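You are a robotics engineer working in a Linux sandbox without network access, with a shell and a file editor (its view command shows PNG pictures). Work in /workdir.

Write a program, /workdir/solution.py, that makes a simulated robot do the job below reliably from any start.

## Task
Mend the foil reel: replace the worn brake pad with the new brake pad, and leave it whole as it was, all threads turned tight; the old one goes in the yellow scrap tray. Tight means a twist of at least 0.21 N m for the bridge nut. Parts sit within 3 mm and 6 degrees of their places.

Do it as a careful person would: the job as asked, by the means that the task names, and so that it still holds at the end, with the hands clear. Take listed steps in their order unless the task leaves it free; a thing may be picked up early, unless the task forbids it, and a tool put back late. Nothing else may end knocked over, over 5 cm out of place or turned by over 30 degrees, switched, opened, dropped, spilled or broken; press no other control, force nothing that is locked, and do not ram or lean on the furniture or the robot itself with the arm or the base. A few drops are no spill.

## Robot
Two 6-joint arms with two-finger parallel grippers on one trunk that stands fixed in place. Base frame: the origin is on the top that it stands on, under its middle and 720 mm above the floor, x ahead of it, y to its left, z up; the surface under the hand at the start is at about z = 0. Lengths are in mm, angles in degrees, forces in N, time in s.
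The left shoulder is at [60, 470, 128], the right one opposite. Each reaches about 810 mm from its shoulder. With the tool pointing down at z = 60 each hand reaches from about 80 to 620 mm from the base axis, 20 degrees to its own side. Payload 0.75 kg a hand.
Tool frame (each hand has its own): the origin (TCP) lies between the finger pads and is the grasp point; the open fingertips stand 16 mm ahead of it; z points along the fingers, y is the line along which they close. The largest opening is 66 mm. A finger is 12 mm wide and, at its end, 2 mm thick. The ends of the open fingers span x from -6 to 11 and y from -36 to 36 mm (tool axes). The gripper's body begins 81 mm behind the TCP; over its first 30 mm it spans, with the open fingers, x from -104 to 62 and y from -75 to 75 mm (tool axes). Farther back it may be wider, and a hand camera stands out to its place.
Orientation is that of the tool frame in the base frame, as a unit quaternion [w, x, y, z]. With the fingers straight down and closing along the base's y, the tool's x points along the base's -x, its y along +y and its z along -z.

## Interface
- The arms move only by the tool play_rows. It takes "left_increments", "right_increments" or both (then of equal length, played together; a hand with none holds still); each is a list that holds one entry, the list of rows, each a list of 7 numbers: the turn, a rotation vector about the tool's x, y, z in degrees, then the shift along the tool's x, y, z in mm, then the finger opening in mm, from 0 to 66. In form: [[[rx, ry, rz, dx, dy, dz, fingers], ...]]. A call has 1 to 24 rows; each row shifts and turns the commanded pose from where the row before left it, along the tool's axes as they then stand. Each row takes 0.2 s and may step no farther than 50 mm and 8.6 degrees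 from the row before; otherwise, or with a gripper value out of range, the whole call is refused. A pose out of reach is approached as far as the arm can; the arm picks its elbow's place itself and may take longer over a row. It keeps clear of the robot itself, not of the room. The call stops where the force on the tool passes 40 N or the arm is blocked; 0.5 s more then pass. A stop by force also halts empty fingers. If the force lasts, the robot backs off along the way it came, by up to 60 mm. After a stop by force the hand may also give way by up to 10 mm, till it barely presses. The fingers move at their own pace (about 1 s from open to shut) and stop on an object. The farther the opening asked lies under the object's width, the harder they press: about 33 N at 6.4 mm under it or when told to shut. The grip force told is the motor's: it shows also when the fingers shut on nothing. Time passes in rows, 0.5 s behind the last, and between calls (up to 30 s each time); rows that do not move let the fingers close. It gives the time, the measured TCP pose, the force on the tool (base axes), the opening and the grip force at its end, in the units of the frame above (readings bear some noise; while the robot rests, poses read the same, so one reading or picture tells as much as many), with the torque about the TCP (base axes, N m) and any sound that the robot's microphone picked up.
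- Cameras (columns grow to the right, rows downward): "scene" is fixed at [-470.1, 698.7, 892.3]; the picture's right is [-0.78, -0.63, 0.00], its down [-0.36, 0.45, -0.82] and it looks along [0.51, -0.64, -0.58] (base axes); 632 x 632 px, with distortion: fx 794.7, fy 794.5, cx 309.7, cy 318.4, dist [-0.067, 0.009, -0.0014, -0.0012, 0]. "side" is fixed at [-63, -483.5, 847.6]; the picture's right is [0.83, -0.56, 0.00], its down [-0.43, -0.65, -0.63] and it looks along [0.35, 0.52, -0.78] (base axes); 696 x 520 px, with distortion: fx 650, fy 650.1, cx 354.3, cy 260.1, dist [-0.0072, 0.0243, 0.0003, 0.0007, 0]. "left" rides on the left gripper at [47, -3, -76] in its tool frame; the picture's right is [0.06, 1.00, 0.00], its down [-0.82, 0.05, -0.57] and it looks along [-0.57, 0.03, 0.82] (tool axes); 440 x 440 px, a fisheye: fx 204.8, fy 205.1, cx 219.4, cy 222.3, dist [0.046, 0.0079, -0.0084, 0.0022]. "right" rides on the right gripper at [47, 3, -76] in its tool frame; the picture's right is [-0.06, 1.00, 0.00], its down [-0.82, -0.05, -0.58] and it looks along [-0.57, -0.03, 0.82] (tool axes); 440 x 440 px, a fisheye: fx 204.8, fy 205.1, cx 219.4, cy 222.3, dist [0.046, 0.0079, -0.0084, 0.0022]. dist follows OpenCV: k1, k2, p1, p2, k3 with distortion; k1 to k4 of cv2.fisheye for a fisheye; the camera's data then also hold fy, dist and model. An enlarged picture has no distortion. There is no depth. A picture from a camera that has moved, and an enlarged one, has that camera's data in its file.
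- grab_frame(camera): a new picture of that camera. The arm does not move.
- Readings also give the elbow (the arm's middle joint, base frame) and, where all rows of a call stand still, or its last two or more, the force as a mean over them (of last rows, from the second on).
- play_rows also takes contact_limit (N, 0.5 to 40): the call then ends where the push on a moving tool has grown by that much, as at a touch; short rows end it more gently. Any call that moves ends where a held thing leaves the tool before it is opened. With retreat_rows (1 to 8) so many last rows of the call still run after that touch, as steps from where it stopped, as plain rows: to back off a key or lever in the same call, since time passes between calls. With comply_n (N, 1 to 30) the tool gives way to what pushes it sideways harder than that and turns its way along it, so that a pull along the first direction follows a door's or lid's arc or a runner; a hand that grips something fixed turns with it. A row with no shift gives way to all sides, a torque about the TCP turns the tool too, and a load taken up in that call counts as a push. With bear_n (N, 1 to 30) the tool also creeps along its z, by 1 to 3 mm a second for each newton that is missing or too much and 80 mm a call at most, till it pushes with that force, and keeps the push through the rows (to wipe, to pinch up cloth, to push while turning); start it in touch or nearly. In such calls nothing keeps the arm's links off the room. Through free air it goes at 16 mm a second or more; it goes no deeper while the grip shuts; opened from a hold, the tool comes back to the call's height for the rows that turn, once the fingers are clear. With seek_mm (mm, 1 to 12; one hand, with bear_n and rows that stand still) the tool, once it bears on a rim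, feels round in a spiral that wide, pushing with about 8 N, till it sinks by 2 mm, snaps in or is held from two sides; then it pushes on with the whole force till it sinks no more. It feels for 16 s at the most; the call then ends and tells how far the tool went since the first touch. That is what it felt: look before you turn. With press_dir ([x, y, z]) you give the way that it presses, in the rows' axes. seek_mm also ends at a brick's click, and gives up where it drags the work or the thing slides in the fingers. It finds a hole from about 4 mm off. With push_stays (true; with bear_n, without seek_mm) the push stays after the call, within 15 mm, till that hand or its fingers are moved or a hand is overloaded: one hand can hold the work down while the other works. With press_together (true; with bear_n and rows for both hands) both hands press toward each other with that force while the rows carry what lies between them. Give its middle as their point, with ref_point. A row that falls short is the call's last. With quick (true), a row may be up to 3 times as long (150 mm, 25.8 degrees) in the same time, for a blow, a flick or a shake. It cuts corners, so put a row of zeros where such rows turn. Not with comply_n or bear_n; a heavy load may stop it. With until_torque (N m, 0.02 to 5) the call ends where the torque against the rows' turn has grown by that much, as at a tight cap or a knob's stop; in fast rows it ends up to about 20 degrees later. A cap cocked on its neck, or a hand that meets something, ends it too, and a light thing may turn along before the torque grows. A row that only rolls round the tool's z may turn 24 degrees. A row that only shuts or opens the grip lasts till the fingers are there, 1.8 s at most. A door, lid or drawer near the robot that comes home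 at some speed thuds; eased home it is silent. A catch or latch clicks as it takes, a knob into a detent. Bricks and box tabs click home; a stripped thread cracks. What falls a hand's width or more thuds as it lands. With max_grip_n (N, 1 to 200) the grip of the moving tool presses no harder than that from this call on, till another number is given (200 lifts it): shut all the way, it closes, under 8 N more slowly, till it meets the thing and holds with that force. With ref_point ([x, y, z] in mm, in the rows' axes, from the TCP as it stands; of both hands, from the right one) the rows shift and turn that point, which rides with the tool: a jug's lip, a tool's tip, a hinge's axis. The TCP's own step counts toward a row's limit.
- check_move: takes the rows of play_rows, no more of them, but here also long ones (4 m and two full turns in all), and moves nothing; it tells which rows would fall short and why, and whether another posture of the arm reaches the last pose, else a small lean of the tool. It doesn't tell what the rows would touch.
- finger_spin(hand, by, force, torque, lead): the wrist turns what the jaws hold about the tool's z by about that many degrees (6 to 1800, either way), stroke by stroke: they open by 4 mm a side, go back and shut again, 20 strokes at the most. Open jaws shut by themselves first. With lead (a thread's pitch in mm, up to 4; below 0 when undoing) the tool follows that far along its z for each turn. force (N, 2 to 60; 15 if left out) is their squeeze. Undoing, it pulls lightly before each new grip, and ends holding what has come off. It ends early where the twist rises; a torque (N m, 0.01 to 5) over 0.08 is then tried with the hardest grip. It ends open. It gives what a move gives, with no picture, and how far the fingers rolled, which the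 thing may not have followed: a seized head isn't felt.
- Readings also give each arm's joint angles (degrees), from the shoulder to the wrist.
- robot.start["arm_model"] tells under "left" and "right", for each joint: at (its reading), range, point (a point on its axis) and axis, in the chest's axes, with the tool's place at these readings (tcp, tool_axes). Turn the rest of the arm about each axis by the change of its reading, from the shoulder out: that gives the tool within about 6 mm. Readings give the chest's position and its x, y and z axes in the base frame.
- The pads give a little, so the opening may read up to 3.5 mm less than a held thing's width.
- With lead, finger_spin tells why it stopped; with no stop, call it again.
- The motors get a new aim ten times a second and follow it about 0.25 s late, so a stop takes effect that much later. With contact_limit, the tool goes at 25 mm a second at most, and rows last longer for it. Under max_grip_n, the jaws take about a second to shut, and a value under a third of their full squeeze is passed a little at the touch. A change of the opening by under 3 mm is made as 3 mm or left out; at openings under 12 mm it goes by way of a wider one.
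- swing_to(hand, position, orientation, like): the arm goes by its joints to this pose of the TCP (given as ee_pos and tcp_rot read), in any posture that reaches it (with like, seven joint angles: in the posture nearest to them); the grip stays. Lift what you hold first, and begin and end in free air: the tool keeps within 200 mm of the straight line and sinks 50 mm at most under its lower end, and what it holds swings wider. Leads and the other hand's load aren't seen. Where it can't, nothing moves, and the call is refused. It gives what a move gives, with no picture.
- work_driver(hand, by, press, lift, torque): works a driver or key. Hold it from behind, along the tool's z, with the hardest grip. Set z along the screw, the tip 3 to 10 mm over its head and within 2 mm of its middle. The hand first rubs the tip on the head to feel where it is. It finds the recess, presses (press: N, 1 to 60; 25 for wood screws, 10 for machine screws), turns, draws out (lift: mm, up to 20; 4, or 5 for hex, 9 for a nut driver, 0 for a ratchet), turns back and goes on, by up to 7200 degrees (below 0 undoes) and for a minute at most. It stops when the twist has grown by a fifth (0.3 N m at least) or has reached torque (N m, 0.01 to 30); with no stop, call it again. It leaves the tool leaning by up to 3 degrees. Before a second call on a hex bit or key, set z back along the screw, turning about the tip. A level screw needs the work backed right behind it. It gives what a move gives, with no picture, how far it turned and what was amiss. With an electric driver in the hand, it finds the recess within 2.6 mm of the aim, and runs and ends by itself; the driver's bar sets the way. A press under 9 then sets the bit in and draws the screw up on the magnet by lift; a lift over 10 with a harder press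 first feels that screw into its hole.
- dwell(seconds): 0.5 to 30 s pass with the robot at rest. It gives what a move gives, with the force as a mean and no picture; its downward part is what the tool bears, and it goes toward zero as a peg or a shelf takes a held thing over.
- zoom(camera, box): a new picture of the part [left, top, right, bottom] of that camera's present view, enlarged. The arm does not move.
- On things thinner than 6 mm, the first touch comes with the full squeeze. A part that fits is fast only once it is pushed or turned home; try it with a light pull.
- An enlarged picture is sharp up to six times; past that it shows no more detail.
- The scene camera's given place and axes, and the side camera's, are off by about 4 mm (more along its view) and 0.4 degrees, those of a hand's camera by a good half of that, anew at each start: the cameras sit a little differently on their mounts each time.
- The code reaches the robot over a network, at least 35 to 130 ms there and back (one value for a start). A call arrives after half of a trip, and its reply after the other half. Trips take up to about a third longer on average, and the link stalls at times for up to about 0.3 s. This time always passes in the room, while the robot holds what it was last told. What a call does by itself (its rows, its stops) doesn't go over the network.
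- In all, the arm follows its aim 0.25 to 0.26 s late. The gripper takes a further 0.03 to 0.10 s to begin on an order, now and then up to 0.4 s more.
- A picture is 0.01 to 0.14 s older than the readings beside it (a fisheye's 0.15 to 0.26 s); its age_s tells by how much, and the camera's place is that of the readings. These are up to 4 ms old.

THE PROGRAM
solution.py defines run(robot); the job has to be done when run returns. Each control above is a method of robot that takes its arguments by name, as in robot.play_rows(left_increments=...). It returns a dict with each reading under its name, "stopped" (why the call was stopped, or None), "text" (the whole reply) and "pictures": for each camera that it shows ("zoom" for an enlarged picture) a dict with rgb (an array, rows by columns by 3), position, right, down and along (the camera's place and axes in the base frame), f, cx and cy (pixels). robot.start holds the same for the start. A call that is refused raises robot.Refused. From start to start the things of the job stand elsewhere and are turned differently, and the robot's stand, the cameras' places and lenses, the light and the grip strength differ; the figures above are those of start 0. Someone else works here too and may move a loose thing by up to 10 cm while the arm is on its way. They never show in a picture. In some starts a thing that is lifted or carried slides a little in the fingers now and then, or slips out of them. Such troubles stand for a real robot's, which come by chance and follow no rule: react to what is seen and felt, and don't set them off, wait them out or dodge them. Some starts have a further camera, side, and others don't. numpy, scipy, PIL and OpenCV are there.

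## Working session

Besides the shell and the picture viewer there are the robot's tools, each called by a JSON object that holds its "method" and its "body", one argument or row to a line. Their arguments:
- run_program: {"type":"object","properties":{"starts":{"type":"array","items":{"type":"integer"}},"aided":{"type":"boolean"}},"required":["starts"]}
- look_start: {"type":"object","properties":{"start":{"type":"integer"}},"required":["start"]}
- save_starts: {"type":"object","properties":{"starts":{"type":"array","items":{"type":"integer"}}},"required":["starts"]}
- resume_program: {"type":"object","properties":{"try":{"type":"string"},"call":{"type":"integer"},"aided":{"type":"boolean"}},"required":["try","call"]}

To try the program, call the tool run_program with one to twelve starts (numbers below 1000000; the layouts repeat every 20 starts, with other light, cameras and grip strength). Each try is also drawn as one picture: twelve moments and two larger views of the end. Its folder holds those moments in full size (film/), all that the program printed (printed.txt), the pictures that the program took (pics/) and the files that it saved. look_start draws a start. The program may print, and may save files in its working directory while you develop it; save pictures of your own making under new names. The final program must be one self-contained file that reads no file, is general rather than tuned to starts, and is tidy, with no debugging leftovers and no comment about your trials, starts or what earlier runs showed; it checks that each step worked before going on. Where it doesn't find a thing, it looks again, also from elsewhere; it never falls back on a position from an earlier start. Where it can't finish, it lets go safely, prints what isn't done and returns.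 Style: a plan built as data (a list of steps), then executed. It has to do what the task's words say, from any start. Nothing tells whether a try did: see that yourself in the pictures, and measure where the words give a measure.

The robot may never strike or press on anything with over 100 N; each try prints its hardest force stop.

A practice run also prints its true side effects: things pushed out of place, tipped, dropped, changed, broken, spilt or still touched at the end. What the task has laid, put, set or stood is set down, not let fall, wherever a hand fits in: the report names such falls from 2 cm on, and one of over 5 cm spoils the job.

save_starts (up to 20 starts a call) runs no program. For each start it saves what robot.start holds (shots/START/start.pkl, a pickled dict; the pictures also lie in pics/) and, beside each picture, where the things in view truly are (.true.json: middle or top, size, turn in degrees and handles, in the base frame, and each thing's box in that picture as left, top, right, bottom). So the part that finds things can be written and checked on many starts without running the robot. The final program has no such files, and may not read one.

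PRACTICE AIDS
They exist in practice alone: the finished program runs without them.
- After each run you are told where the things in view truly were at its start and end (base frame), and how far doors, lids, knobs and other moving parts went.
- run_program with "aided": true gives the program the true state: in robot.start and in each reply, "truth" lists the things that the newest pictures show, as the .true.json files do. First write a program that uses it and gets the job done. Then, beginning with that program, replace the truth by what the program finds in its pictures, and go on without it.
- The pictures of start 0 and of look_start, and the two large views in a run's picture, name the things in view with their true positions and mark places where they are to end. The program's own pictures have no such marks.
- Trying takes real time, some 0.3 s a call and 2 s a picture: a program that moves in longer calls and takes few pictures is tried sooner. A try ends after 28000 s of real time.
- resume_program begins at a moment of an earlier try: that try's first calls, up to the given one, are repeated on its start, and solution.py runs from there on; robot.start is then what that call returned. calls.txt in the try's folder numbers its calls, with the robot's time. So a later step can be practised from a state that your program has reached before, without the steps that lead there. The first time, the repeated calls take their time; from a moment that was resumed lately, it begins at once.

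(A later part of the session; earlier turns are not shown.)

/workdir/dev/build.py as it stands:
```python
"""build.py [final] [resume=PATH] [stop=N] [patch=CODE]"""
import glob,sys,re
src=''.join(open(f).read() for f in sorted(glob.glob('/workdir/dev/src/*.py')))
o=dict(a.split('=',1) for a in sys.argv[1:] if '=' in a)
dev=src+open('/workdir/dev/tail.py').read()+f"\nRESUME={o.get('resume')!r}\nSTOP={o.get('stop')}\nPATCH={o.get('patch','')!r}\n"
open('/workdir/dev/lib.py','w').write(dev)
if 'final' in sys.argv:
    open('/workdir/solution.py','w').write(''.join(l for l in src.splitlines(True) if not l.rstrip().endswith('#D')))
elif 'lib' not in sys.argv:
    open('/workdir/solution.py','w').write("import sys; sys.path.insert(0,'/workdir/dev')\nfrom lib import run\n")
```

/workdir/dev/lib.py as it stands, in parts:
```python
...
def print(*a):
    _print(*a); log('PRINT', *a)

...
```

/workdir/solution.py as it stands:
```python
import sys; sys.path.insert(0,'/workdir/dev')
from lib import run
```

```bash
cd /workdir; cat dev/src/e_plan.py
```

```text
# ---------------------------------------------------------------- what stands where, and the ways round it

OVER_REEL, OVER_TABLE, PLATE_TOP, TRAY_FLOOR = 150, 70, 7.5, 4
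TO_THE_WALL = 390  # free depth of the bench behind the reel, which is bolted to it

FAILURE = 20  # what it adds to the cost of a stance that it has been tried in vain

# A place for a part, the tool's pose that has it there, and the joint angles when it is raised by lift.
Stance = collections.namedtuple('Stance', 'cost arm spin place tool opening lift hover')


class Bulk:
    """Shapes at their poses, each grown by its own margin."""

    def __init__(self, items):
        self.balls = np.vstack([placed(np.vstack(shape.balls), T) + [0, 0, 0, margin]
                                for shape, T, margin in items if shape.balls])
        self.planes = stacked([E - [0, 0, 0, margin] for shape, T, margin in items for E in moved(shape.solids, T)])

    def room(self, other, T):
        """The distance that is left to other, which stands at T."""
        return min(clearance(placed(other.balls, T), self.planes), clearance(placed(self.balls, inv(T)), other.planes))


def cheapest(stances):
    """The first of stances that is good enough, else the cheapest, else None."""
    best = None
    for stance in stances:
        if best is None or stance.cost < best.cost - .7:
            best = stance
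        if best.cost < 1.5:
            break
    return best


def hand_bulk(opening, load=None):
    return Bulk([(hand_shape(opening), np.eye(4), 0)] + ([(load.shape, load.hold, 0)] if load else []))


class Bench:
    """What is known of the things on the table, and how the arms can get at them."""

    def __init__(self, arms):
        self.arms, self.stand, self.parts = arms, stand_shape(), all_parts()
        self.reel, self.leaflet, self.tray = fixtures()
        self.tried, self.failed = None, []  # the last tool pose that was made for, and those that came to nothing

    def things(self, but=None):
        """All that stand at a known place."""
        return [thing for thing in (self.reel, self.leaflet, self.tray, *self.parts.values())
                if thing.where not in (None, 'hand') and thing is not but]

    def found(self, thing, pose):
        if isinstance(thing, Bar) and abs(wrapped(yaw_of(pose) - yaw_of(thing.pose))) > 90:
            pose = spun(pose, 180)
        in_tray = thing.dropped and self.tray.distance(pose[:2, 3]) <= 0
        thing.pose, thing.where = pose, 'tray' if in_tray else 'astray' if pose[2, 3] > 1 else 'table'

    def shapes(self, but=None):
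        """Each thing's shape and pose, and the margin that the hands keep to it."""
        return [(self.stand, thing.pose, 2) if thing is self.reel else
                (thing.shape, thing.pose, 1 if thing.where == 'reel' else thing.margin) for thing in self.things(but)]

    def obstacles(self, arm, but=None, table=-3):
        room = Shape().drum(62, 0, 85).drum(45, 85, 450).drum(115, 0, 130, at=arm.chain.shoulder[:2])
        back = self.reel.pose[0, 3] + TO_THE_WALL if self.reel.where else 500
        other_hand = np.sort([-arm.sign * 260, -arm.sign * 600])
        room.solids += [box((-999, -999, -99), (999, 999, table)), box((back, -999, 0), (1999, 999, 999)),
                        box((0, other_hand[0], 180), (380, other_hand[1], 600))]
        return Bulk([(room, np.eye(4), 0)] + self.shapes(but))

    def blind(self, view, but=None, arm=None):
        """Tell a view what hides things in it."""
        shapes = [(shape, T) for shape, T, _ in self.shapes(but)]
        if arm and arm.load and arm.load is not but:
            shapes.append((arm.load.shape, arm.pose @ arm.load.hold))
        view.blinds = view.own_blinds + [E for shape, T in shapes for E in moved(shape.solids, inv(view.pose) @ T)]
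        return view

    # -- places

    def seat(self, part):
        return self.reel.pose @ part.seat

    def places(self, part, where, near):
        """Poses for a part on the reel, in the tray or on the table, each with a cost, the cheapest first."""
        if where == 'reel':
            return [(cant_cost(cant), self.seat(part) @ frame(turn=(0, cant, 0))) for cant in part.cants]
        if where == 'tray':
            return [(np.hypot(x, y) / 4, self.tray.pose @ frame((x, y, TRAY_FLOOR)))
                    for x, y in sorted(itertools.product((0, 9, -9), (0, 18, -18)), key=np.linalg.norm)]
        grid = np.stack(np.meshgrid(np.arange(120., 401, 20), np.arange(-420., 421, 20)), -1).reshape(-1, 2)
        spots = []
        for yaw in part.resting_yaws:
            covered = grid[:, None] + np.linspace(-part.half, part.half, 7) @ rot((0, 0, yaw))[:2, :2].T
            spaces = [np.linalg.norm(covered - arm.chain.shoulder[:2], axis=2).min(1) - 150 for arm in self.arms]
            spaces += [np.linalg.norm(covered, axis=2).min(1) - 70]
            spaces += [thing.distance(covered).min(1) for thing in self.things(part)]
            space = np.min(spaces, 0) - part.radius
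            cost = np.linalg.norm(grid - near[:2, 3], axis=1) / 40 + np.maximum(0, 70 - space) / 4
            spots += [(c, frame((*xy, 0), (0, 0, yaw))) for c, xy in zip(cost[space > 30], grid[space > 30])]
        return sorted(spots, key=lambda spot: spot[0])

    def floor(self, thing, xy):
        """The height at which a thing would lie at each of the points xy."""
        levels = [z * (under.distance(xy) <= 0) for under, z in ((self.reel, PLATE_TOP), (self.tray, TRAY_FLOOR))
                  if under.where and isinstance(thing, Part)]
        return np.max([np.zeros(len(xy))] + levels, 0)

    def spots(self, thing, low, high, mistakes=()):
        """The points between the corners low and high where a thing might lie."""
        xy = np.stack(np.meshgrid(*[np.arange(a, b + 1, thing.step) for a, b in zip(low, high)]), -1).reshape(-1, 2)
        feet = [((0, 0), 50)] + [(arm.chain.shoulder[:2], 90) for arm in self.arms] + [(T[:2, 3], 20) for T in mistakes]
        for middle, radius in feet:
            xy = xy[np.linalg.norm(xy - middle, axis=1) > radius]
        for other in self.things(thing):
            if other.where != 'reel' and not (thing.dropped and other in (self.reel, self.tray)):
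                xy = xy[other.distance(xy) > .5 * thing.radius]
        return np.c_[xy, self.floor(thing, xy)]

    def lift_at(self, part, place):
        by_the_reel = self.reel.distance(place[:2, 3]) < 25 + part.radius
        return max(25, (OVER_REEL if by_the_reel else OVER_TABLE) - place[2, 3])

    # -- stances

    def stances(self, arm, part, hold, place, obstacles, spins, give=0):
        """The turns of place at which the arm can come from above with that hold. give eats into the margins."""
        hand, lift = hand_bulk(part.open), self.lift_at(part, place)
        for spin in spins:
            tool = spun(place, spin) @ inv(hold)
            if not (arm.may_reach(tool) and arm.may_reach(raised(tool, lift))):
                continue
            room = headroom(tool) - 11
            for height in np.arange(0, lift, 14):
                room = min(room, obstacles.room(hand, raised(tool, height)))
                if room < -give:
                    break
            q = None if room < -give else arm.joints_for(tool, None, .3)
            hover = None if q is None else arm.joints_for(raised(tool, lift), q, .3)
            if hover is None or clearance(arm.forearm(q), obstacles.planes) < 0:
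                continue
            leeway = min(arm.leeway(q), arm.leeway(hover))
            cost = max(0, 6 - room) + 2 * max(0, 3 - leeway) + 20 * max(0, 1 - leeway)
            cost += FAILURE * sum(np.abs(gap(tool, T)).max() < 15 for T in self.failed)
            yield Stance(cost, arm, spin, spun(place, spin), tool, part.open, lift, hover)

    def putting(self, arm, part, hold, places, give=0):
        """A cheap stance for putting a part down at one of places, or None."""
        obstacles, landing, found = self.obstacles(arm, part), part.landing(hold), []
        for cost, place in places:
            held = landing if place[2, 3] < 10 else hold
            stance = cheapest(self.stances(arm, part, held, place, obstacles, part.spins, give))
            if stance:
                found.append(stance._replace(cost=stance.cost + cost))
                if stance.cost < 3 or len(found) == 8:
                    break
        return cheapest(found)

    def taking(self, part, start, places):
        """A cheap stance for taking a part at start with a hold that also serves at one of places, or None.
        It had best arrive there unturned."""
        best, obstacles = None, [self.obstacles(arm, part) for arm in self.arms]
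        for lean, (arm, around) in itertools.product(part.leans_at(start), zip(self.arms, obstacles)):
            if best and lean.effort() + places[0][0] + 2 > best.cost:
                break
            hold, squared = part.hold_for(lean), part.hold_for(lean._replace(cant=0))  # the pads square it
            can_take = any(self.stances(arm, part, hold, start, around, part.spins))
            put = can_take and self.putting(arm, part, squared, places)
            if put:
                take = cheapest(self.stances(arm, part, hold, start, around, [put.spin, *part.spins]))
                take = take._replace(cost=take.cost + put.cost + lean.effort(),
                                     place=spun(take.tool @ squared, -take.spin))
                best = take if best is None or take.cost < best.cost else best
        return best

    def relay(self, part, where, holder=None):
        """The spot on the table, if any, that a part can best be brought to on its way to where."""
        goals, tried, routes = self.places(part, where, part.pose), [], [(np.inf, [])]
        for cost, spot in self.places(part, 'table', goals[0][1]):
            if all(np.abs(gap(spot, T)).max() > 55 for T in tried):
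                via = [(0, spot)]
                there = self.putting(holder, part, part.hold, via) if holder else self.taking(part, part.pose, via)
                if there or not holder:
                    tried.append(spot)
                onward = there and self.taking(part, spot, goals)
                if onward:
                    routes.append((cost / 2 + there.cost + onward.cost, via))
                if len(tried) == 14 or (onward and onward.cost < 14):
                    break
        return min(routes, key=first)[1]

    def setting(self, arm, part, where):
        """Where a held part goes next on its way to where, and the stance for that."""
        spots = []
        if where != 'table':
            stance = self.putting(arm, part, part.hold, self.places(part, where, part.pose), 2)
            if stance and stance.cost < 2 * FAILURE:
                return where, stance
        if where != 'table' or isinstance(part, Bar):  # the bar needs a spot from which it gets back
            spots = self.relay(part, 'tray' if where == 'tray' else 'reel', arm)
        stance = self.putting(arm, part, part.hold, spots or self.places(part, 'table', part.pose), 2)
        if not stance:
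            raise Trouble(f'there is no place for the {part.name}')
        return 'table', stance

    def sweep(self, nut):
        """The stances of the widest stroke that a hand can make round a nut on its stud, in anticlockwise order."""
        place, best = upright(self.seat(nut), NUT_HOME), (0, [])
        for lean, arm in itertools.product(nut.leans, self.arms):
            pitch = abs(lean.pitch)
            if pitch > 40 or best[0] > (330 if pitch == 0 else 160) - 2 * pitch:
                break
            run, hold = [], nut.hold_for(lean)
            stances = list(self.stances(arm, nut, hold, place, self.obstacles(arm, nut), range(-180, 180, 10)))
            for stance in stances * 2:
                joined = run and stance.cost < 20 and 0 < arm.sign * (stance.hover[5] - run[-1].hover[5]) < 16
                run = run + [stance] if joined else [stance]
                merit = 10 * (len(run) - 1) - 2 * pitch - np.mean([stance.cost for stance in run])
                best = max(best, (merit, run), key=first)
        if len(best[1]) < 5:
            raise Trouble(f'no hand can turn the {nut.name}')
        return best[1]

    # -- ways

    def way(self, arm, goal):
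        """Joint angles, row by row, that lead the arm and its load to goal clear of all things."""
        obstacles, hand = self.obstacles(arm, table=30), hand_bulk(max(arm.grip, round(arm.opening)), arm.load)

        def room(q):
            return min(obstacles.room(hand, arm.pose_at(q)), clearance(arm.forearm(q), obstacles.planes))

        ends = [(arm.pose_at(q), room(q) - 1.5) for q in (arm.q, goal)]

        def needed(q):
            T = arm.pose_at(q)
            return min(14, *(at_end + np.linalg.norm(gap(T, end)[:3]) / 5 for end, at_end in ends))

        def clear(a, b):
            return all(room(q) > needed(q) for q in arm.swing([a, b], 15))

        if clear(arm.q, goal):
            return arm.swing([arm.q, goal])
        trees = [[arm.q]], [[goal]]  # the routes that are known to be clear from each end
        for via in filter(lambda via: room(via) > needed(via), arm.detours(goal)):
            out, back = links = [next((route for route in tree[:25] if clear(route[-1], via)), None) for tree in trees]
            if out and back:
                log('way', len(out), len(back), [len(t) for t in trees], [round(float(e[1]), 1) for e in ends])  #D
                return arm.swing(out + [via] + back[::-1])
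            for tree, route in zip(trees, links):
                if route:
                    tree.append(route + [via])
        raise Trouble(f'the {arm.side} arm has no free way')
```

```bash
cd /workdir; sed -n 1,290p dev/src/f_job.py
```

```text
# ---------------------------------------------------------------- the work

BAR_PULL = 2.5  # N: the bar's weight and its drag on the studs
DRAW = (4, 8, 12, 16, 20, 38)  # the heights at which the bar is looked at on its way off the studs
TIGHT, TIGHT_ENOUGH = .35, .26  # N m: what is aimed at, and what will do if the fingers slip before


class Stroke:
    """A hand that turns a nut on its stud through an arc of stances. Angles count anticlockwise from the first."""

    def __init__(self, nut, stances):
        self.nut, self.first, self.arm, self.arc = nut, stances[0], stances[0].arm, 10 * (len(stances) - 1)
        self.hold, self.plumb = inv(self.first.tool) @ self.first.place, tilt_of(self.first.tool) > 179

    def tool(self, angle, rise=0):
        return upright(spun(self.first.place, angle), self.nut.pose[2, 3] + rise) @ inv(self.hold)

    @property
    def angle(self):
        rough = self.arm.sign * (self.arm.q[5] - self.first.hover[5])
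        return rough + wrapped(yaw_of(inv(self.first.place) @ self.arm.pose @ self.hold) - rough)

    def swing(self, by, rise=0, press=0, pace=24, **options):
        if self.plumb:
            return self.arm.roll(by, rise, pace, **options)
        shares = np.linspace(0, 1, int(abs(by) / 6.5) + 2)[1:]
        goals = [self.tool(self.angle + share * by, share * rise - press) for share in shares]
        return self.arm.move(*goals, free=self.arm.grip > self.nut.width, **options)

    def grip_at(self, angle, run_up=0):
        """Take the nut anew; gives the joints' friction as felt in a run-up with open fingers."""
        self.arm.set_grip(self.nut.open)
        self.swing(angle - run_up - self.angle)
        self.arm.settle(self.tool(self.angle), 1.2, 3)
        if run_up:
            self.swing(run_up)
        friction = self.arm.torque_about(self.nut.pose[:3, 3])
        self.arm.clamp(self.nut)
        return friction

    def turn(self, by, press=0, **options):
        """Turn the gripped nut and follow it along its thread; tells whether nothing held it up."""
        def height_after(angle):
            return np.clip(self.nut.pose[2, 3] + angle * THREAD_PITCH / 360, NUT_HOME, NUT_LOOSE)
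        start = self.angle
        if press:
            self.arm.move(raised(self.arm.pose, -press), free=False)
        whole = self.swing(by, height_after(by) - self.nut.pose[2, 3], press, **options)
        self.nut.seat[2, 3] = self.nut.pose[2, 3] = height_after(self.angle - start)
        log('turn', by, whole, self.angle - start, self.nut.pose[2, 3], gap(self.arm.pose, self.tool(self.angle)), self.arm.opening, self.arm.torque_about(self.nut.pose[:3, 3]), self.arm.reply[self.arm.side + '_force'], truly(self.nut))  #D
        return whole

    def comes_off(self):
        """Pull lightly at the nut; it is loose if it follows."""
        start = self.arm.pose
        self.arm.move(raised(start, 10), step=3, free=False)
        log('pull', 10, self.arm.pose[2, 3] - start[2, 3])  #D
        if self.arm.pose[2, 3] > start[2, 3] + 3.2:
            return True
        self.arm.move(start, step=3, free=False)
        return False

    def undo(self):
        for _ in range(4500 // self.arc):
            self.grip_at(0)
            self.turn(self.arc)
            if self.nut.pose[2, 3] >= NUT_LOOSE and self.comes_off():
                return
        raise Trouble(f'the {self.nut.name} does not come off')

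    def comes_tight(self):
        """Go on in small steps with a fresh grip, till the twist is up or the fingers begin to slip."""
        friction, twists = self.grip_at(min(self.arc - 12, self.arc / 2 + 25), -10), []
        while len(twists) < 12:
            self.turn(-4)
            twists.append(self.arm.torque_about(self.nut.pose[:3, 3]) - friction)
            if twists[-1] > TIGHT or TIGHT_ENOUGH < max(twists[:-2], default=0) == max(twists):
                print(f'the {self.nut.name} is tight at {max(twists):.2f} N m')
                return True
        return False

    def do_up(self):
        for _ in range(4500 // self.arc):
            self.grip_at(self.arc)
            height = self.nut.pose[2, 3]
            press = 2.5 if height > NUT_LOOSE - 2.5 else 0
            pace = 7 if height < NUT_HOME + .5 + self.arc * THREAD_PITCH / 360 else 24
            if not self.turn(-self.arc, press, pace=pace, until_torque=.12) and self.comes_tight():
                return
        raise Trouble(f'the {self.nut.name} does not come tight')


class Job:
    """Each step goes by what is known of the things, so that it can be taken up again after a trouble."""

    def __init__(self, robot):
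        self.robot, self.arms = robot, [Arm(robot, side) for side in ('left', 'right')]
        self.bench = Bench(self.arms)
        self.cameras = {name: None for name in robot.start['pictures'] if name not in MOUNTS}
        self.stance = None  # the one under which a hand is at work

    # -- getting about

    def go(self, arm, q):
        for mover, goal in [(other, other.home) for other in self.arms if other is not arm and other.away] + [(arm, q)]:
            mover.run_joints(self.bench.way(mover, goal))

    def hover(self, stance):
        self.stance = None
        self.bench.tried = stance.tool
        self.go(stance.arm, stance.hover)
        self.stance = stance

    def rise(self):
        """Straight up from the work."""
        arm, top = self.stance.arm, self.stance.tool[2, 3] + self.stance.lift
        if arm.pose[2, 3] < top:
            arm.move(raised(arm.pose, top - arm.pose[2, 3]), step=8, free=arm.load is None)

    def look_from(self, arm, p, yaw):
        """A view from above the point p, or from as near to it as the hand gets."""
        obstacles, hand = self.bench.obstacles(arm), hand_bulk(arm.grip, arm.load)
        for point in np.linspace(p, arm.pose_at(arm.home)[:3, 3], 16):
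            q = arm.joints_for(downward(point, yaw), None, 1)
            if q is not None and obstacles.room(hand, arm.pose_at(q)) > 8:
                self.stance = None
                self.go(arm, q)
                break
        return arm.look()

    # -- finding

    def fixed_views(self):
        views = [View(self.robot.grab_frame(camera=name)['pictures'][name]) for name in self.cameras]
        for view, pose in zip(views, self.cameras.values()):
            if pose is not None:
                view.pose, view.doubt = pose, PLACED_CAMERA
        return views

    def spotted(self, thing, views, low, high, mistakes=(), form=None):
        views = [self.bench.blind(view, thing) for view in views]
        quality, pose = search(views, form or thing, self.bench.spots(thing, low, high, mistakes))
        log('search', thing.name, len(views), form is not None, quality, None if pose is None else untwist(pose), truly(thing))  #D
        keep(thing, views)  #D
        return quality, pose

    def close_look(self, point, height, yaw=0):
        arm = self.arms[int(point[1] < 0)]
        return arm, self.look_from(arm, apply(frame((*point, height), (0, 0, yaw)), (20, 0, 0)), yaw)

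    def borne_out(self, thing, pose):
        """Whether a look from close by shows a thing near pose; in doubt, look from other sides."""
        xy = pose[:2, 3]
        for yaw in (0, -50, 50):
            _, view = self.close_look(xy, 105 + thing.half.max(), yaw)
            quality, pose = self.spotted(thing, [view], xy - 25, xy + 25)
            if thing.on_side:
                lying, place = self.spotted(thing, [view], xy - 25, xy + 25, form=thing.on_side)
                quality, pose = max((quality, pose), (lying - .12, place), key=first)
            if quality > .55:
                self.bench.found(thing, pose)
            if not .38 < quality <= .55:
                break
        return quality > .55

    def on_its_tip(self, arm, part, certainty):
        """Look for a part along its spindle or stud, and note whether it is on its seat or caught above it."""
        seat, view = self.bench.seat(part), self.bench.blind(self.sight_reel(arm), part)
        fits = [Fit(view, part.shape, raised(seat, z), spread(.8, .8, 3, 2, 2, .3))
                for z in np.arange(0, part.mouth - seat[2, 3] + 3, 7)]
        fit = max(fits, key=lambda fit: fit.support * (fit.count > 25) + .1 * (fit is fits[0]))
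        note(view, fit, 'tip', part.name, gap(fit.pose, seat), truly(part))  #D
        if fit.support < certainty or fit.pose[2, 3] < seat[2, 3] - 4:
            part.where, part.dropped = None, True
        elif np.linalg.norm(gap(fit.pose, seat)[:3]) > 6.5:
            part.pose, part.where = fit.pose, 'astray'
        else:
            part.pose, part.where = seat, 'reel'
        return part.where is not None

    def check_seat(self, arm, part):
        self.on_its_tip(arm, part, .45)
        if part.where != 'reel':
            raise Trouble(f'the {part.name} is not on its seat')

    def locate(self, thing, views):
        """Find a thing in these views, or else in new ones from one lookout after another."""
        bench, mistakes, hand_views = self.bench, [], []
        fields = [((0, -460), (760 if thing is bench.leaflet else 600, 460))]
        if thing.pose is not None:
            fields.insert(0, (thing.pose[:2, 3] - 130, thing.pose[:2, 3] + 130))
        if thing.dropped and bench.reel.distance(thing.pose[:2, 3]) < 10:
            arm, _ = self.close_look(bench.seat(thing)[:2, 3], 190)
            if self.on_its_tip(arm, thing, .55):
                return
        for lookout in [None, *itertools.product(LOOKOUTS, self.arms)]:
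            if lookout:
                (x, y, yaw), arm = lookout
                hand_views.append(self.look_from(arm, (x, arm.sign * y, 230), arm.sign * yaw))
                views = hand_views[-3:] + self.fixed_views()
            for field in fields:
                quality, pose = self.spotted(thing, views, *field, mistakes)
                if thing in (bench.reel, bench.leaflet):
                    if quality > .47:
                        return bench.found(thing, pose)
                elif quality > .3:
                    if self.borne_out(thing, pose):
                        return
                    mistakes.append(pose)
        raise Trouble(f'the {thing.name} is nowhere to be seen')

    def survey(self):
        bench, reel = self.bench, self.bench.reel
        for arm in self.arms:
            if arm.away:
                arm.run_joints(arm.swing([arm.q, arm.drawn_up(arm.q, 8), arm.drawn_up(arm.home, 20), arm.home]))
            if not arm.find_mount():
                print(f'the {arm.side} fingers do not show well; their camera is taken to sit as usual')
        views = self.fixed_views()
        self.locate(reel, views)
        for name, view in zip(self.cameras, views):
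            fit = Fit(view, reel.shape, reel.pose, view.doubt_at(reel.pose), WIDE)
            if fit.support > .5:
                self.cameras[name] = reel.pose @ inv(fit.pose) @ view.pose
        for part in bench.parts.values():
            if part.name != 'new pad':
                part.pose, part.where = bench.seat(part), 'reel'
        views = []
        for arm in self.arms:
            for x, y, z, yaw in REEL_LOOKOUTS:
                view = self.look_from(arm, reel.pose[:3, 3] + [x, arm.sign * y, z], arm.sign * yaw)
                if not arm.learn(view, reel.shape, reel.pose):
                    raise Trouble(f'the {arm.side} hand does not see the reel')
                views.append(view)
        self.rest()
        views += self.fixed_views()
        for thing in (bench.leaflet, bench.tray, bench.parts['new pad']):
            self.locate(thing, views)

    def sight_reel(self, arm):
        """Learn from the reel where the hand is, and see how its load sits."""
        view, reel = arm.look(), self.bench.reel
        if not arm.learn(self.bench.blind(view, reel, arm), self.bench.stand, reel.pose):
            raise Trouble(f'the {arm.side} hand does not see the reel')
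        if arm.load:
            arm.see_load(view)
        return view

    def sight(self, arm, thing):
        """See from close by where a loose thing lies; gives how far that is from where it was thought to be."""
        view, guess = self.bench.blind(arm.look(), thing, arm), thing.pose
        if thing.where != 'astray':
            guess = upright(guess, self.bench.floor(thing, guess[None, :2, 3])[0])
        form, A = thing.on_side if thing.toppled else thing, np.kron(np.eye(2), guess[:3, :3].T)
        fit = Fit(view, form.shape, guess, A @ spread(8, 8, 2.5, 1, 1, 6 if len(form.yaws) > 1 else .1) @ A.T, WIDE)
        note(view, fit, 'sight', thing.name, gap(fit.pose, thing.pose), untwist(fit.pose), truly(thing))  #D
        if fit.support < .4:
            thing.where, thing.dropped = None, thing.where == 'astray'
            raise Trouble(f'the {thing.name} is not where it was')
        moved_by, thing.pose = np.linalg.norm(gap(fit.pose, thing.pose)[:3]), fit.pose
        return moved_by

    # -- taking and putting

    def take(self, part, where):
        bench = self.bench
        places = bench.places(part, where, part.pose)
        stance = bench.taking(part, part.pose, places)
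        if part.toppled and not stance:
            part.pose = part.pose @ frame((0, 0, part.height), (0, 180, 0))  # its two ends are alike
            stance = bench.taking(part, part.pose, places)
        stance = stance or bench.taking(part, part.pose, bench.relay(part, where))
        if not stance:
            raise Trouble(f'there is no way to bring the {part.name} to the {where}')
        arm, hold = stance.arm, inv(stance.tool) @ part.pose
        log('take', part.name, arm.side, stance.cost, stance.spin, yaw_of(stance.tool), 180 - tilt_of(stance.tool), stance.hover)  #D
        arm.set_grip(part.open)
        self.hover(stance)
        for height in (stance.lift, part.height - part.grip + 10):
            if height < stance.lift:
                arm.move(raised(part.pose, height) @ inv(hold))
            if part.where == 'reel':
                self.sight_reel(arm)
            elif self.sight(arm, part) > 15:
                return self.rise()
        arm.settle(raised(part.pose, height) @ inv(hold), 1, 3)
        arm.move(part.pose @ inv(hold), step=5)
        arm.settle(part.pose @ inv(hold), .9, 3)
```

```bash
cd /workdir; sed -n 290,530p dev/src/f_job.py
```

```text
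        arm.settle(part.pose @ inv(hold), .9, 3)
        log('at', gap(arm.pose, part.pose @ inv(hold)))  #D
        arm.clamp(part)
        self.lift_off(arm, part, inv(stance.tool) @ stance.place)

    def lift_off(self, arm, part, hold):
        on_studs = isinstance(part, Bar) and part.where == 'reel'
        arm.load, part.where, part.hold, part.dropped = part, 'hand', hold, False
        if on_studs:
            self.draw_off(arm, part)
        self.rise()
        arm.see_load(arm.look())

    def draw_off(self, arm, bar):
        """Lead the bar up its studs bit by bit. If it binds and tips in the fingers, put it back."""
        start, trail = arm.pose, arm.trail
        arm.brace(BAR_PULL)
        for height in DRAW:
            arm.move(raised(start, height), step=3, free=False)
            arm.see_load(arm.look())
            low, high = np.sort(apply(arm.pose @ bar.hold, mirrored([(0, STUD_Y, 0)]))[:, 2])
            log('draw', height, low, high, gap(arm.pose, start), gap(arm.pose @ bar.hold, bar.pose), arm.reply[arm.side + '_force'], truly(bar))  #D
            if low < min(high - 7, STUD_TOP + 2):
                arm.trail = trail
                arm.move(start, step=3, free=False)
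                self.let_go(arm, bar, 'reel', bar.pose)
                raise Trouble('the bridge bar binds on its studs')
            lag = start[2, 3] + height - arm.pose[2, 3]
            arm.brace(np.clip(.5 * (lag + .5), -.5, 1.5))

    def let_go(self, arm, part, where, pose):
        arm.load, part.pose, part.where = None, pose, where
        arm.set_grip(part.open)
        self.rise()
        if where == 'reel':
            self.check_seat(arm, part)
        else:
            self.sight(arm, part)

    def sinks(self, arm, part, place, within):
        """Lower the held part to place; tells whether it came that near to it."""
        for push in (3, 8):
            arm.move(raised(place, -push) @ inv(part.hold), step=4, free=False)
            log('sink', place[2, 3], push, gap(arm.pose @ part.hold, place), arm.reply[arm.side + '_force'])  #D
            if (arm.pose @ part.hold)[2, 3] < place[2, 3] + within:
                return True
        return False

    def enters(self, arm, part, mouth):
        """Lower the held part onto the tip at mouth, stirring it if it catches; tells whether it went on."""
        aim = mouth
        for depth, stir in ((6.5, 0), (6.5, 3), (10, 4.5)):
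            low = raised(aim, -depth) @ inv(part.hold)
            arm.move(*[shifted(low, shift) for shift in ring(0, 0, stir, 0, 8) if stir], low, step=2, free=False)
            x, y, z = gap(arm.pose @ part.hold, mouth)[:3]
            log('enter', depth, stir, gap(arm.pose @ part.hold, mouth), arm.reply[arm.side + '_force'], truly(part))  #D
            if z < -3.3:
                if not isinstance(part, Bar):
                    return True
                self.sight_reel(arm)
                return abs(gap(arm.pose @ part.hold, mouth)[3]) < 2.5  # an end that is caught tips it in the fingers
            if z > -1.2:
                aim = shifted(aim, (-x, -y, 0))  # a leaning hand skids as it presses
        return False

    def slide_on(self, arm, part, place):
        """Find the tip that the part goes onto, and lead the part down to its seat."""
        mouth, seat = raised(place, part.mouth - place[2, 3]), place[2, 3]
        self.sight_reel(arm)
        for nudge in NUDGES:
            arm.move(shifted(mouth, (*nudge, 5)) @ inv(part.hold), step=8)
            self.sight_reel(arm)
            arm.settle(shifted(mouth, (*nudge, 4)) @ inv(part.hold), .45, 14)
            log('mouth', nudge, gap(arm.pose @ part.hold, mouth), truly(part))  #D
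            if self.enters(arm, part, shifted(mouth, (*nudge, 0))):
                break
        else:
            raise Trouble(f'the {part.name} does not go on')
        for z in [*np.arange(part.mouth - 22, seat + 8, -20), seat]:
            if not self.sinks(arm, part, raised(place, z - seat), 2.8 if isinstance(part, Nut) else 3.5):
                raise Trouble(f'the {part.name} sticks')

    def put(self, part, where):
        bench, arm = self.bench, next(arm for arm in self.arms if arm.load is part)
        where, stance = bench.setting(arm, part, where)
        place = stance.tool @ part.hold
        log('put', part.name, where, arm.side, stance.cost, stance.spin, untwist(stance.place), yaw_of(stance.tool), stance.hover)  #D
        self.hover(stance)
        if where == 'reel':
            self.slide_on(arm, part, place)
        else:
            if where == 'tray' and self.sight(arm, bench.tray) > 6:
                return
            arm.see_load(arm.look())
            arm.move(raised(place, 18) @ inv(part.hold))
            arm.settle(raised(place, 18) @ inv(part.hold), 1.2, 2)
            if not self.sinks(arm, part, place, 5):
                raise Trouble(f'something is under the {part.name}')
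            arm.ease()
        self.let_go(arm, part, where, stance.place)

    def at_nut(self, nut, end):
        """Bring a hand round a nut on its stud, at the first or the last stance of its stroke."""
        stances = self.bench.sweep(nut)
        stroke, arm = Stroke(nut, stances), stances[0].arm
        log('sweep', nut.name, arm.side, stroke.arc, 180 - tilt_of(stances[0].tool), stances[0].hover, stances[-1].hover)  #D
        arm.set_grip(nut.open)
        self.hover(stances[end])
        self.check_seat(arm, nut)
        arm.move(stroke.tool(stroke.angle, 16))
        arm.settle(stroke.tool(stroke.angle, 16), 1, 3)
        arm.move(stroke.tool(stroke.angle), step=5)
        return stroke

    # -- steps

    def bring(self, name, where):
        part = self.bench.parts[name]
        for _ in range(12):
            for thing in (part, self.bench.tray):
                if thing.where is None:
                    self.locate(thing, self.fixed_views() + [arm.look() for arm in self.arms])
            if part.where == where:
                return
            goal = 'table' if part.toppled else where
            if part.where == 'hand':
                self.put(part, goal)
            elif part.where == 'reel' and isinstance(part, Nut):
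                stroke = self.at_nut(part, 0)
                stroke.undo()
                self.lift_off(stroke.arm, part, stroke.hold)
            else:
                self.take(part, goal)
        raise Trouble(f'the {name} does not get there')

    def tighten(self, name):
        self.bring(name, 'reel')
        nut = self.bench.parts[name]
        stroke = self.at_nut(nut, -1)
        stroke.do_up()
        stroke.arm.set_grip(nut.open)
        self.rise()
        self.check_seat(stroke.arm, nut)
        if nut.pose[2, 3] > NUT_HOME + 3:
            self.bring(name, 'table')
            raise Trouble(f'the {name} jammed before it was down on the bar')

    def rest(self):
        self.stance = None
        for arm in self.arms:
            if arm.away:
                arm.run_joints(self.bench.way(arm, arm.home))

    # -- troubles

    def recover(self):
        """Note what has left a hand, and get the hand at work clear."""
        for arm in self.arms:
            if arm.load:
                arm.read(self.robot.dwell(seconds=1))
            if arm.load and not arm.holds(arm.load):
                arm.load.pose, arm.load.dropped = upright(arm.pose @ arm.load.hold, 0), True
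                arm.load.where = arm.load = self.bench.tried = None
        if self.bench.tried is not None:
            self.bench.failed.append(self.bench.tried)
        if self.stance:
            arm = self.stance.arm
            if not arm.load:
                arm.set_grip(min(FULL_OPEN, max(self.stance.opening, arm.grip)))
            self.rise()
        self.stance = self.bench.tried = None

    def unload(self):
        """Lower what a hand still holds till it touches something, and let go."""
        for arm in self.arms:
            if arm.load:
                with contextlib.suppress(Trouble):
                    height = (arm.pose @ arm.load.hold)[2, 3]
                    arm.move(raised(arm.pose, -height), step=4, free=False, contact_limit=20)
                arm.load.where = arm.load = self.stance = None
                arm.set_grip(FULL_OPEN)
                arm.move(raised(arm.pose, 50), step=8)

    def give_up(self):
        """Set down what a hand still holds, on a free spot if it can, and get both hands clear."""
        steps = [('bring', arm.load.name, 'table') for arm in self.arms if arm.load]
        for step in steps + [('unload',), ('rest',)]:
            carry_out(self, step, 3)


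NUDGES = [(0, 0), (0, 0), (0, 0), (1.2, 0), (-1.2, 0), (0, 1.2), (0, -1.2)]
REEL_LOOKOUTS = [(10, 130, 205, 0), (10, 90, 185, -40), (10, 80, 170, 20)]  # from the reel, toward the hand's side
LOOKOUTS = [(230, 200, -60), (330, 260, 0), (200, 250, 90), (300, 120, 150), (380, 330, -100)]

PLAN = [
    ('survey',),
    ('bring', 'left nut', 'table'),
    ('bring', 'right nut', 'table'),
    ('bring', 'bridge bar', 'table'),
    ('bring', 'spring', 'table'),
    ('bring', 'flange', 'table'),
    ('bring', 'foil roll', 'table'),
    ('bring', 'hub', 'table'),
    ('bring', 'worn pad', 'tray'),
    ('bring', 'new pad', 'reel'),
    ('bring', 'hub', 'reel'),
    ('bring', 'foil roll', 'reel'),
    ('bring', 'flange', 'reel'),
    ('bring', 'spring', 'reel'),
    ('bring', 'bridge bar', 'reel'),
    ('bring', 'left nut', 'reel'),
    ('tighten', 'left nut'),
    ('bring', 'right nut', 'reel'),
    ('tighten', 'right nut'),
    ('rest',),
]


def carry_out(job, step, tries=8):
    job.bench.failed.clear()
    for attempt in range(tries):
        try:
            if attempt:
                job.recover()
            getattr(job, step[0])(*step[1:])
            return True
        except (Trouble, job.robot.Refused) as trouble:
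            print(f'{" ".join(step)}: {trouble}')
    return False


def run(robot):
    job = Job(robot)
    for i, step in enumerate(PLAN):
        if not carry_out(job, step):
            job.give_up()
            print('Not done:', '; '.join(' '.join(step) for step in PLAN[i:]))
            return
    print('The reel is mended.')
```

```bash
cd /workdir; cp -r dev/src dev/src_041; python dev/build.py final; cmp solution.py dev/final_040.py && echo same_as_040; awk 'length>120' solution.py | wc -l; python -c "import solution; print(len(solution.PLAN))"; grep -n "log(\|note(\|trace(\|keep(\|truly\|open(" solution.py
```

```text
same_as_040
0
20
786:        """The readings at which the tool truly stands at goal, or None if it can't."""
833:        """How a thing that truly stands at place seems to move, in its own axes, with each error."""
```

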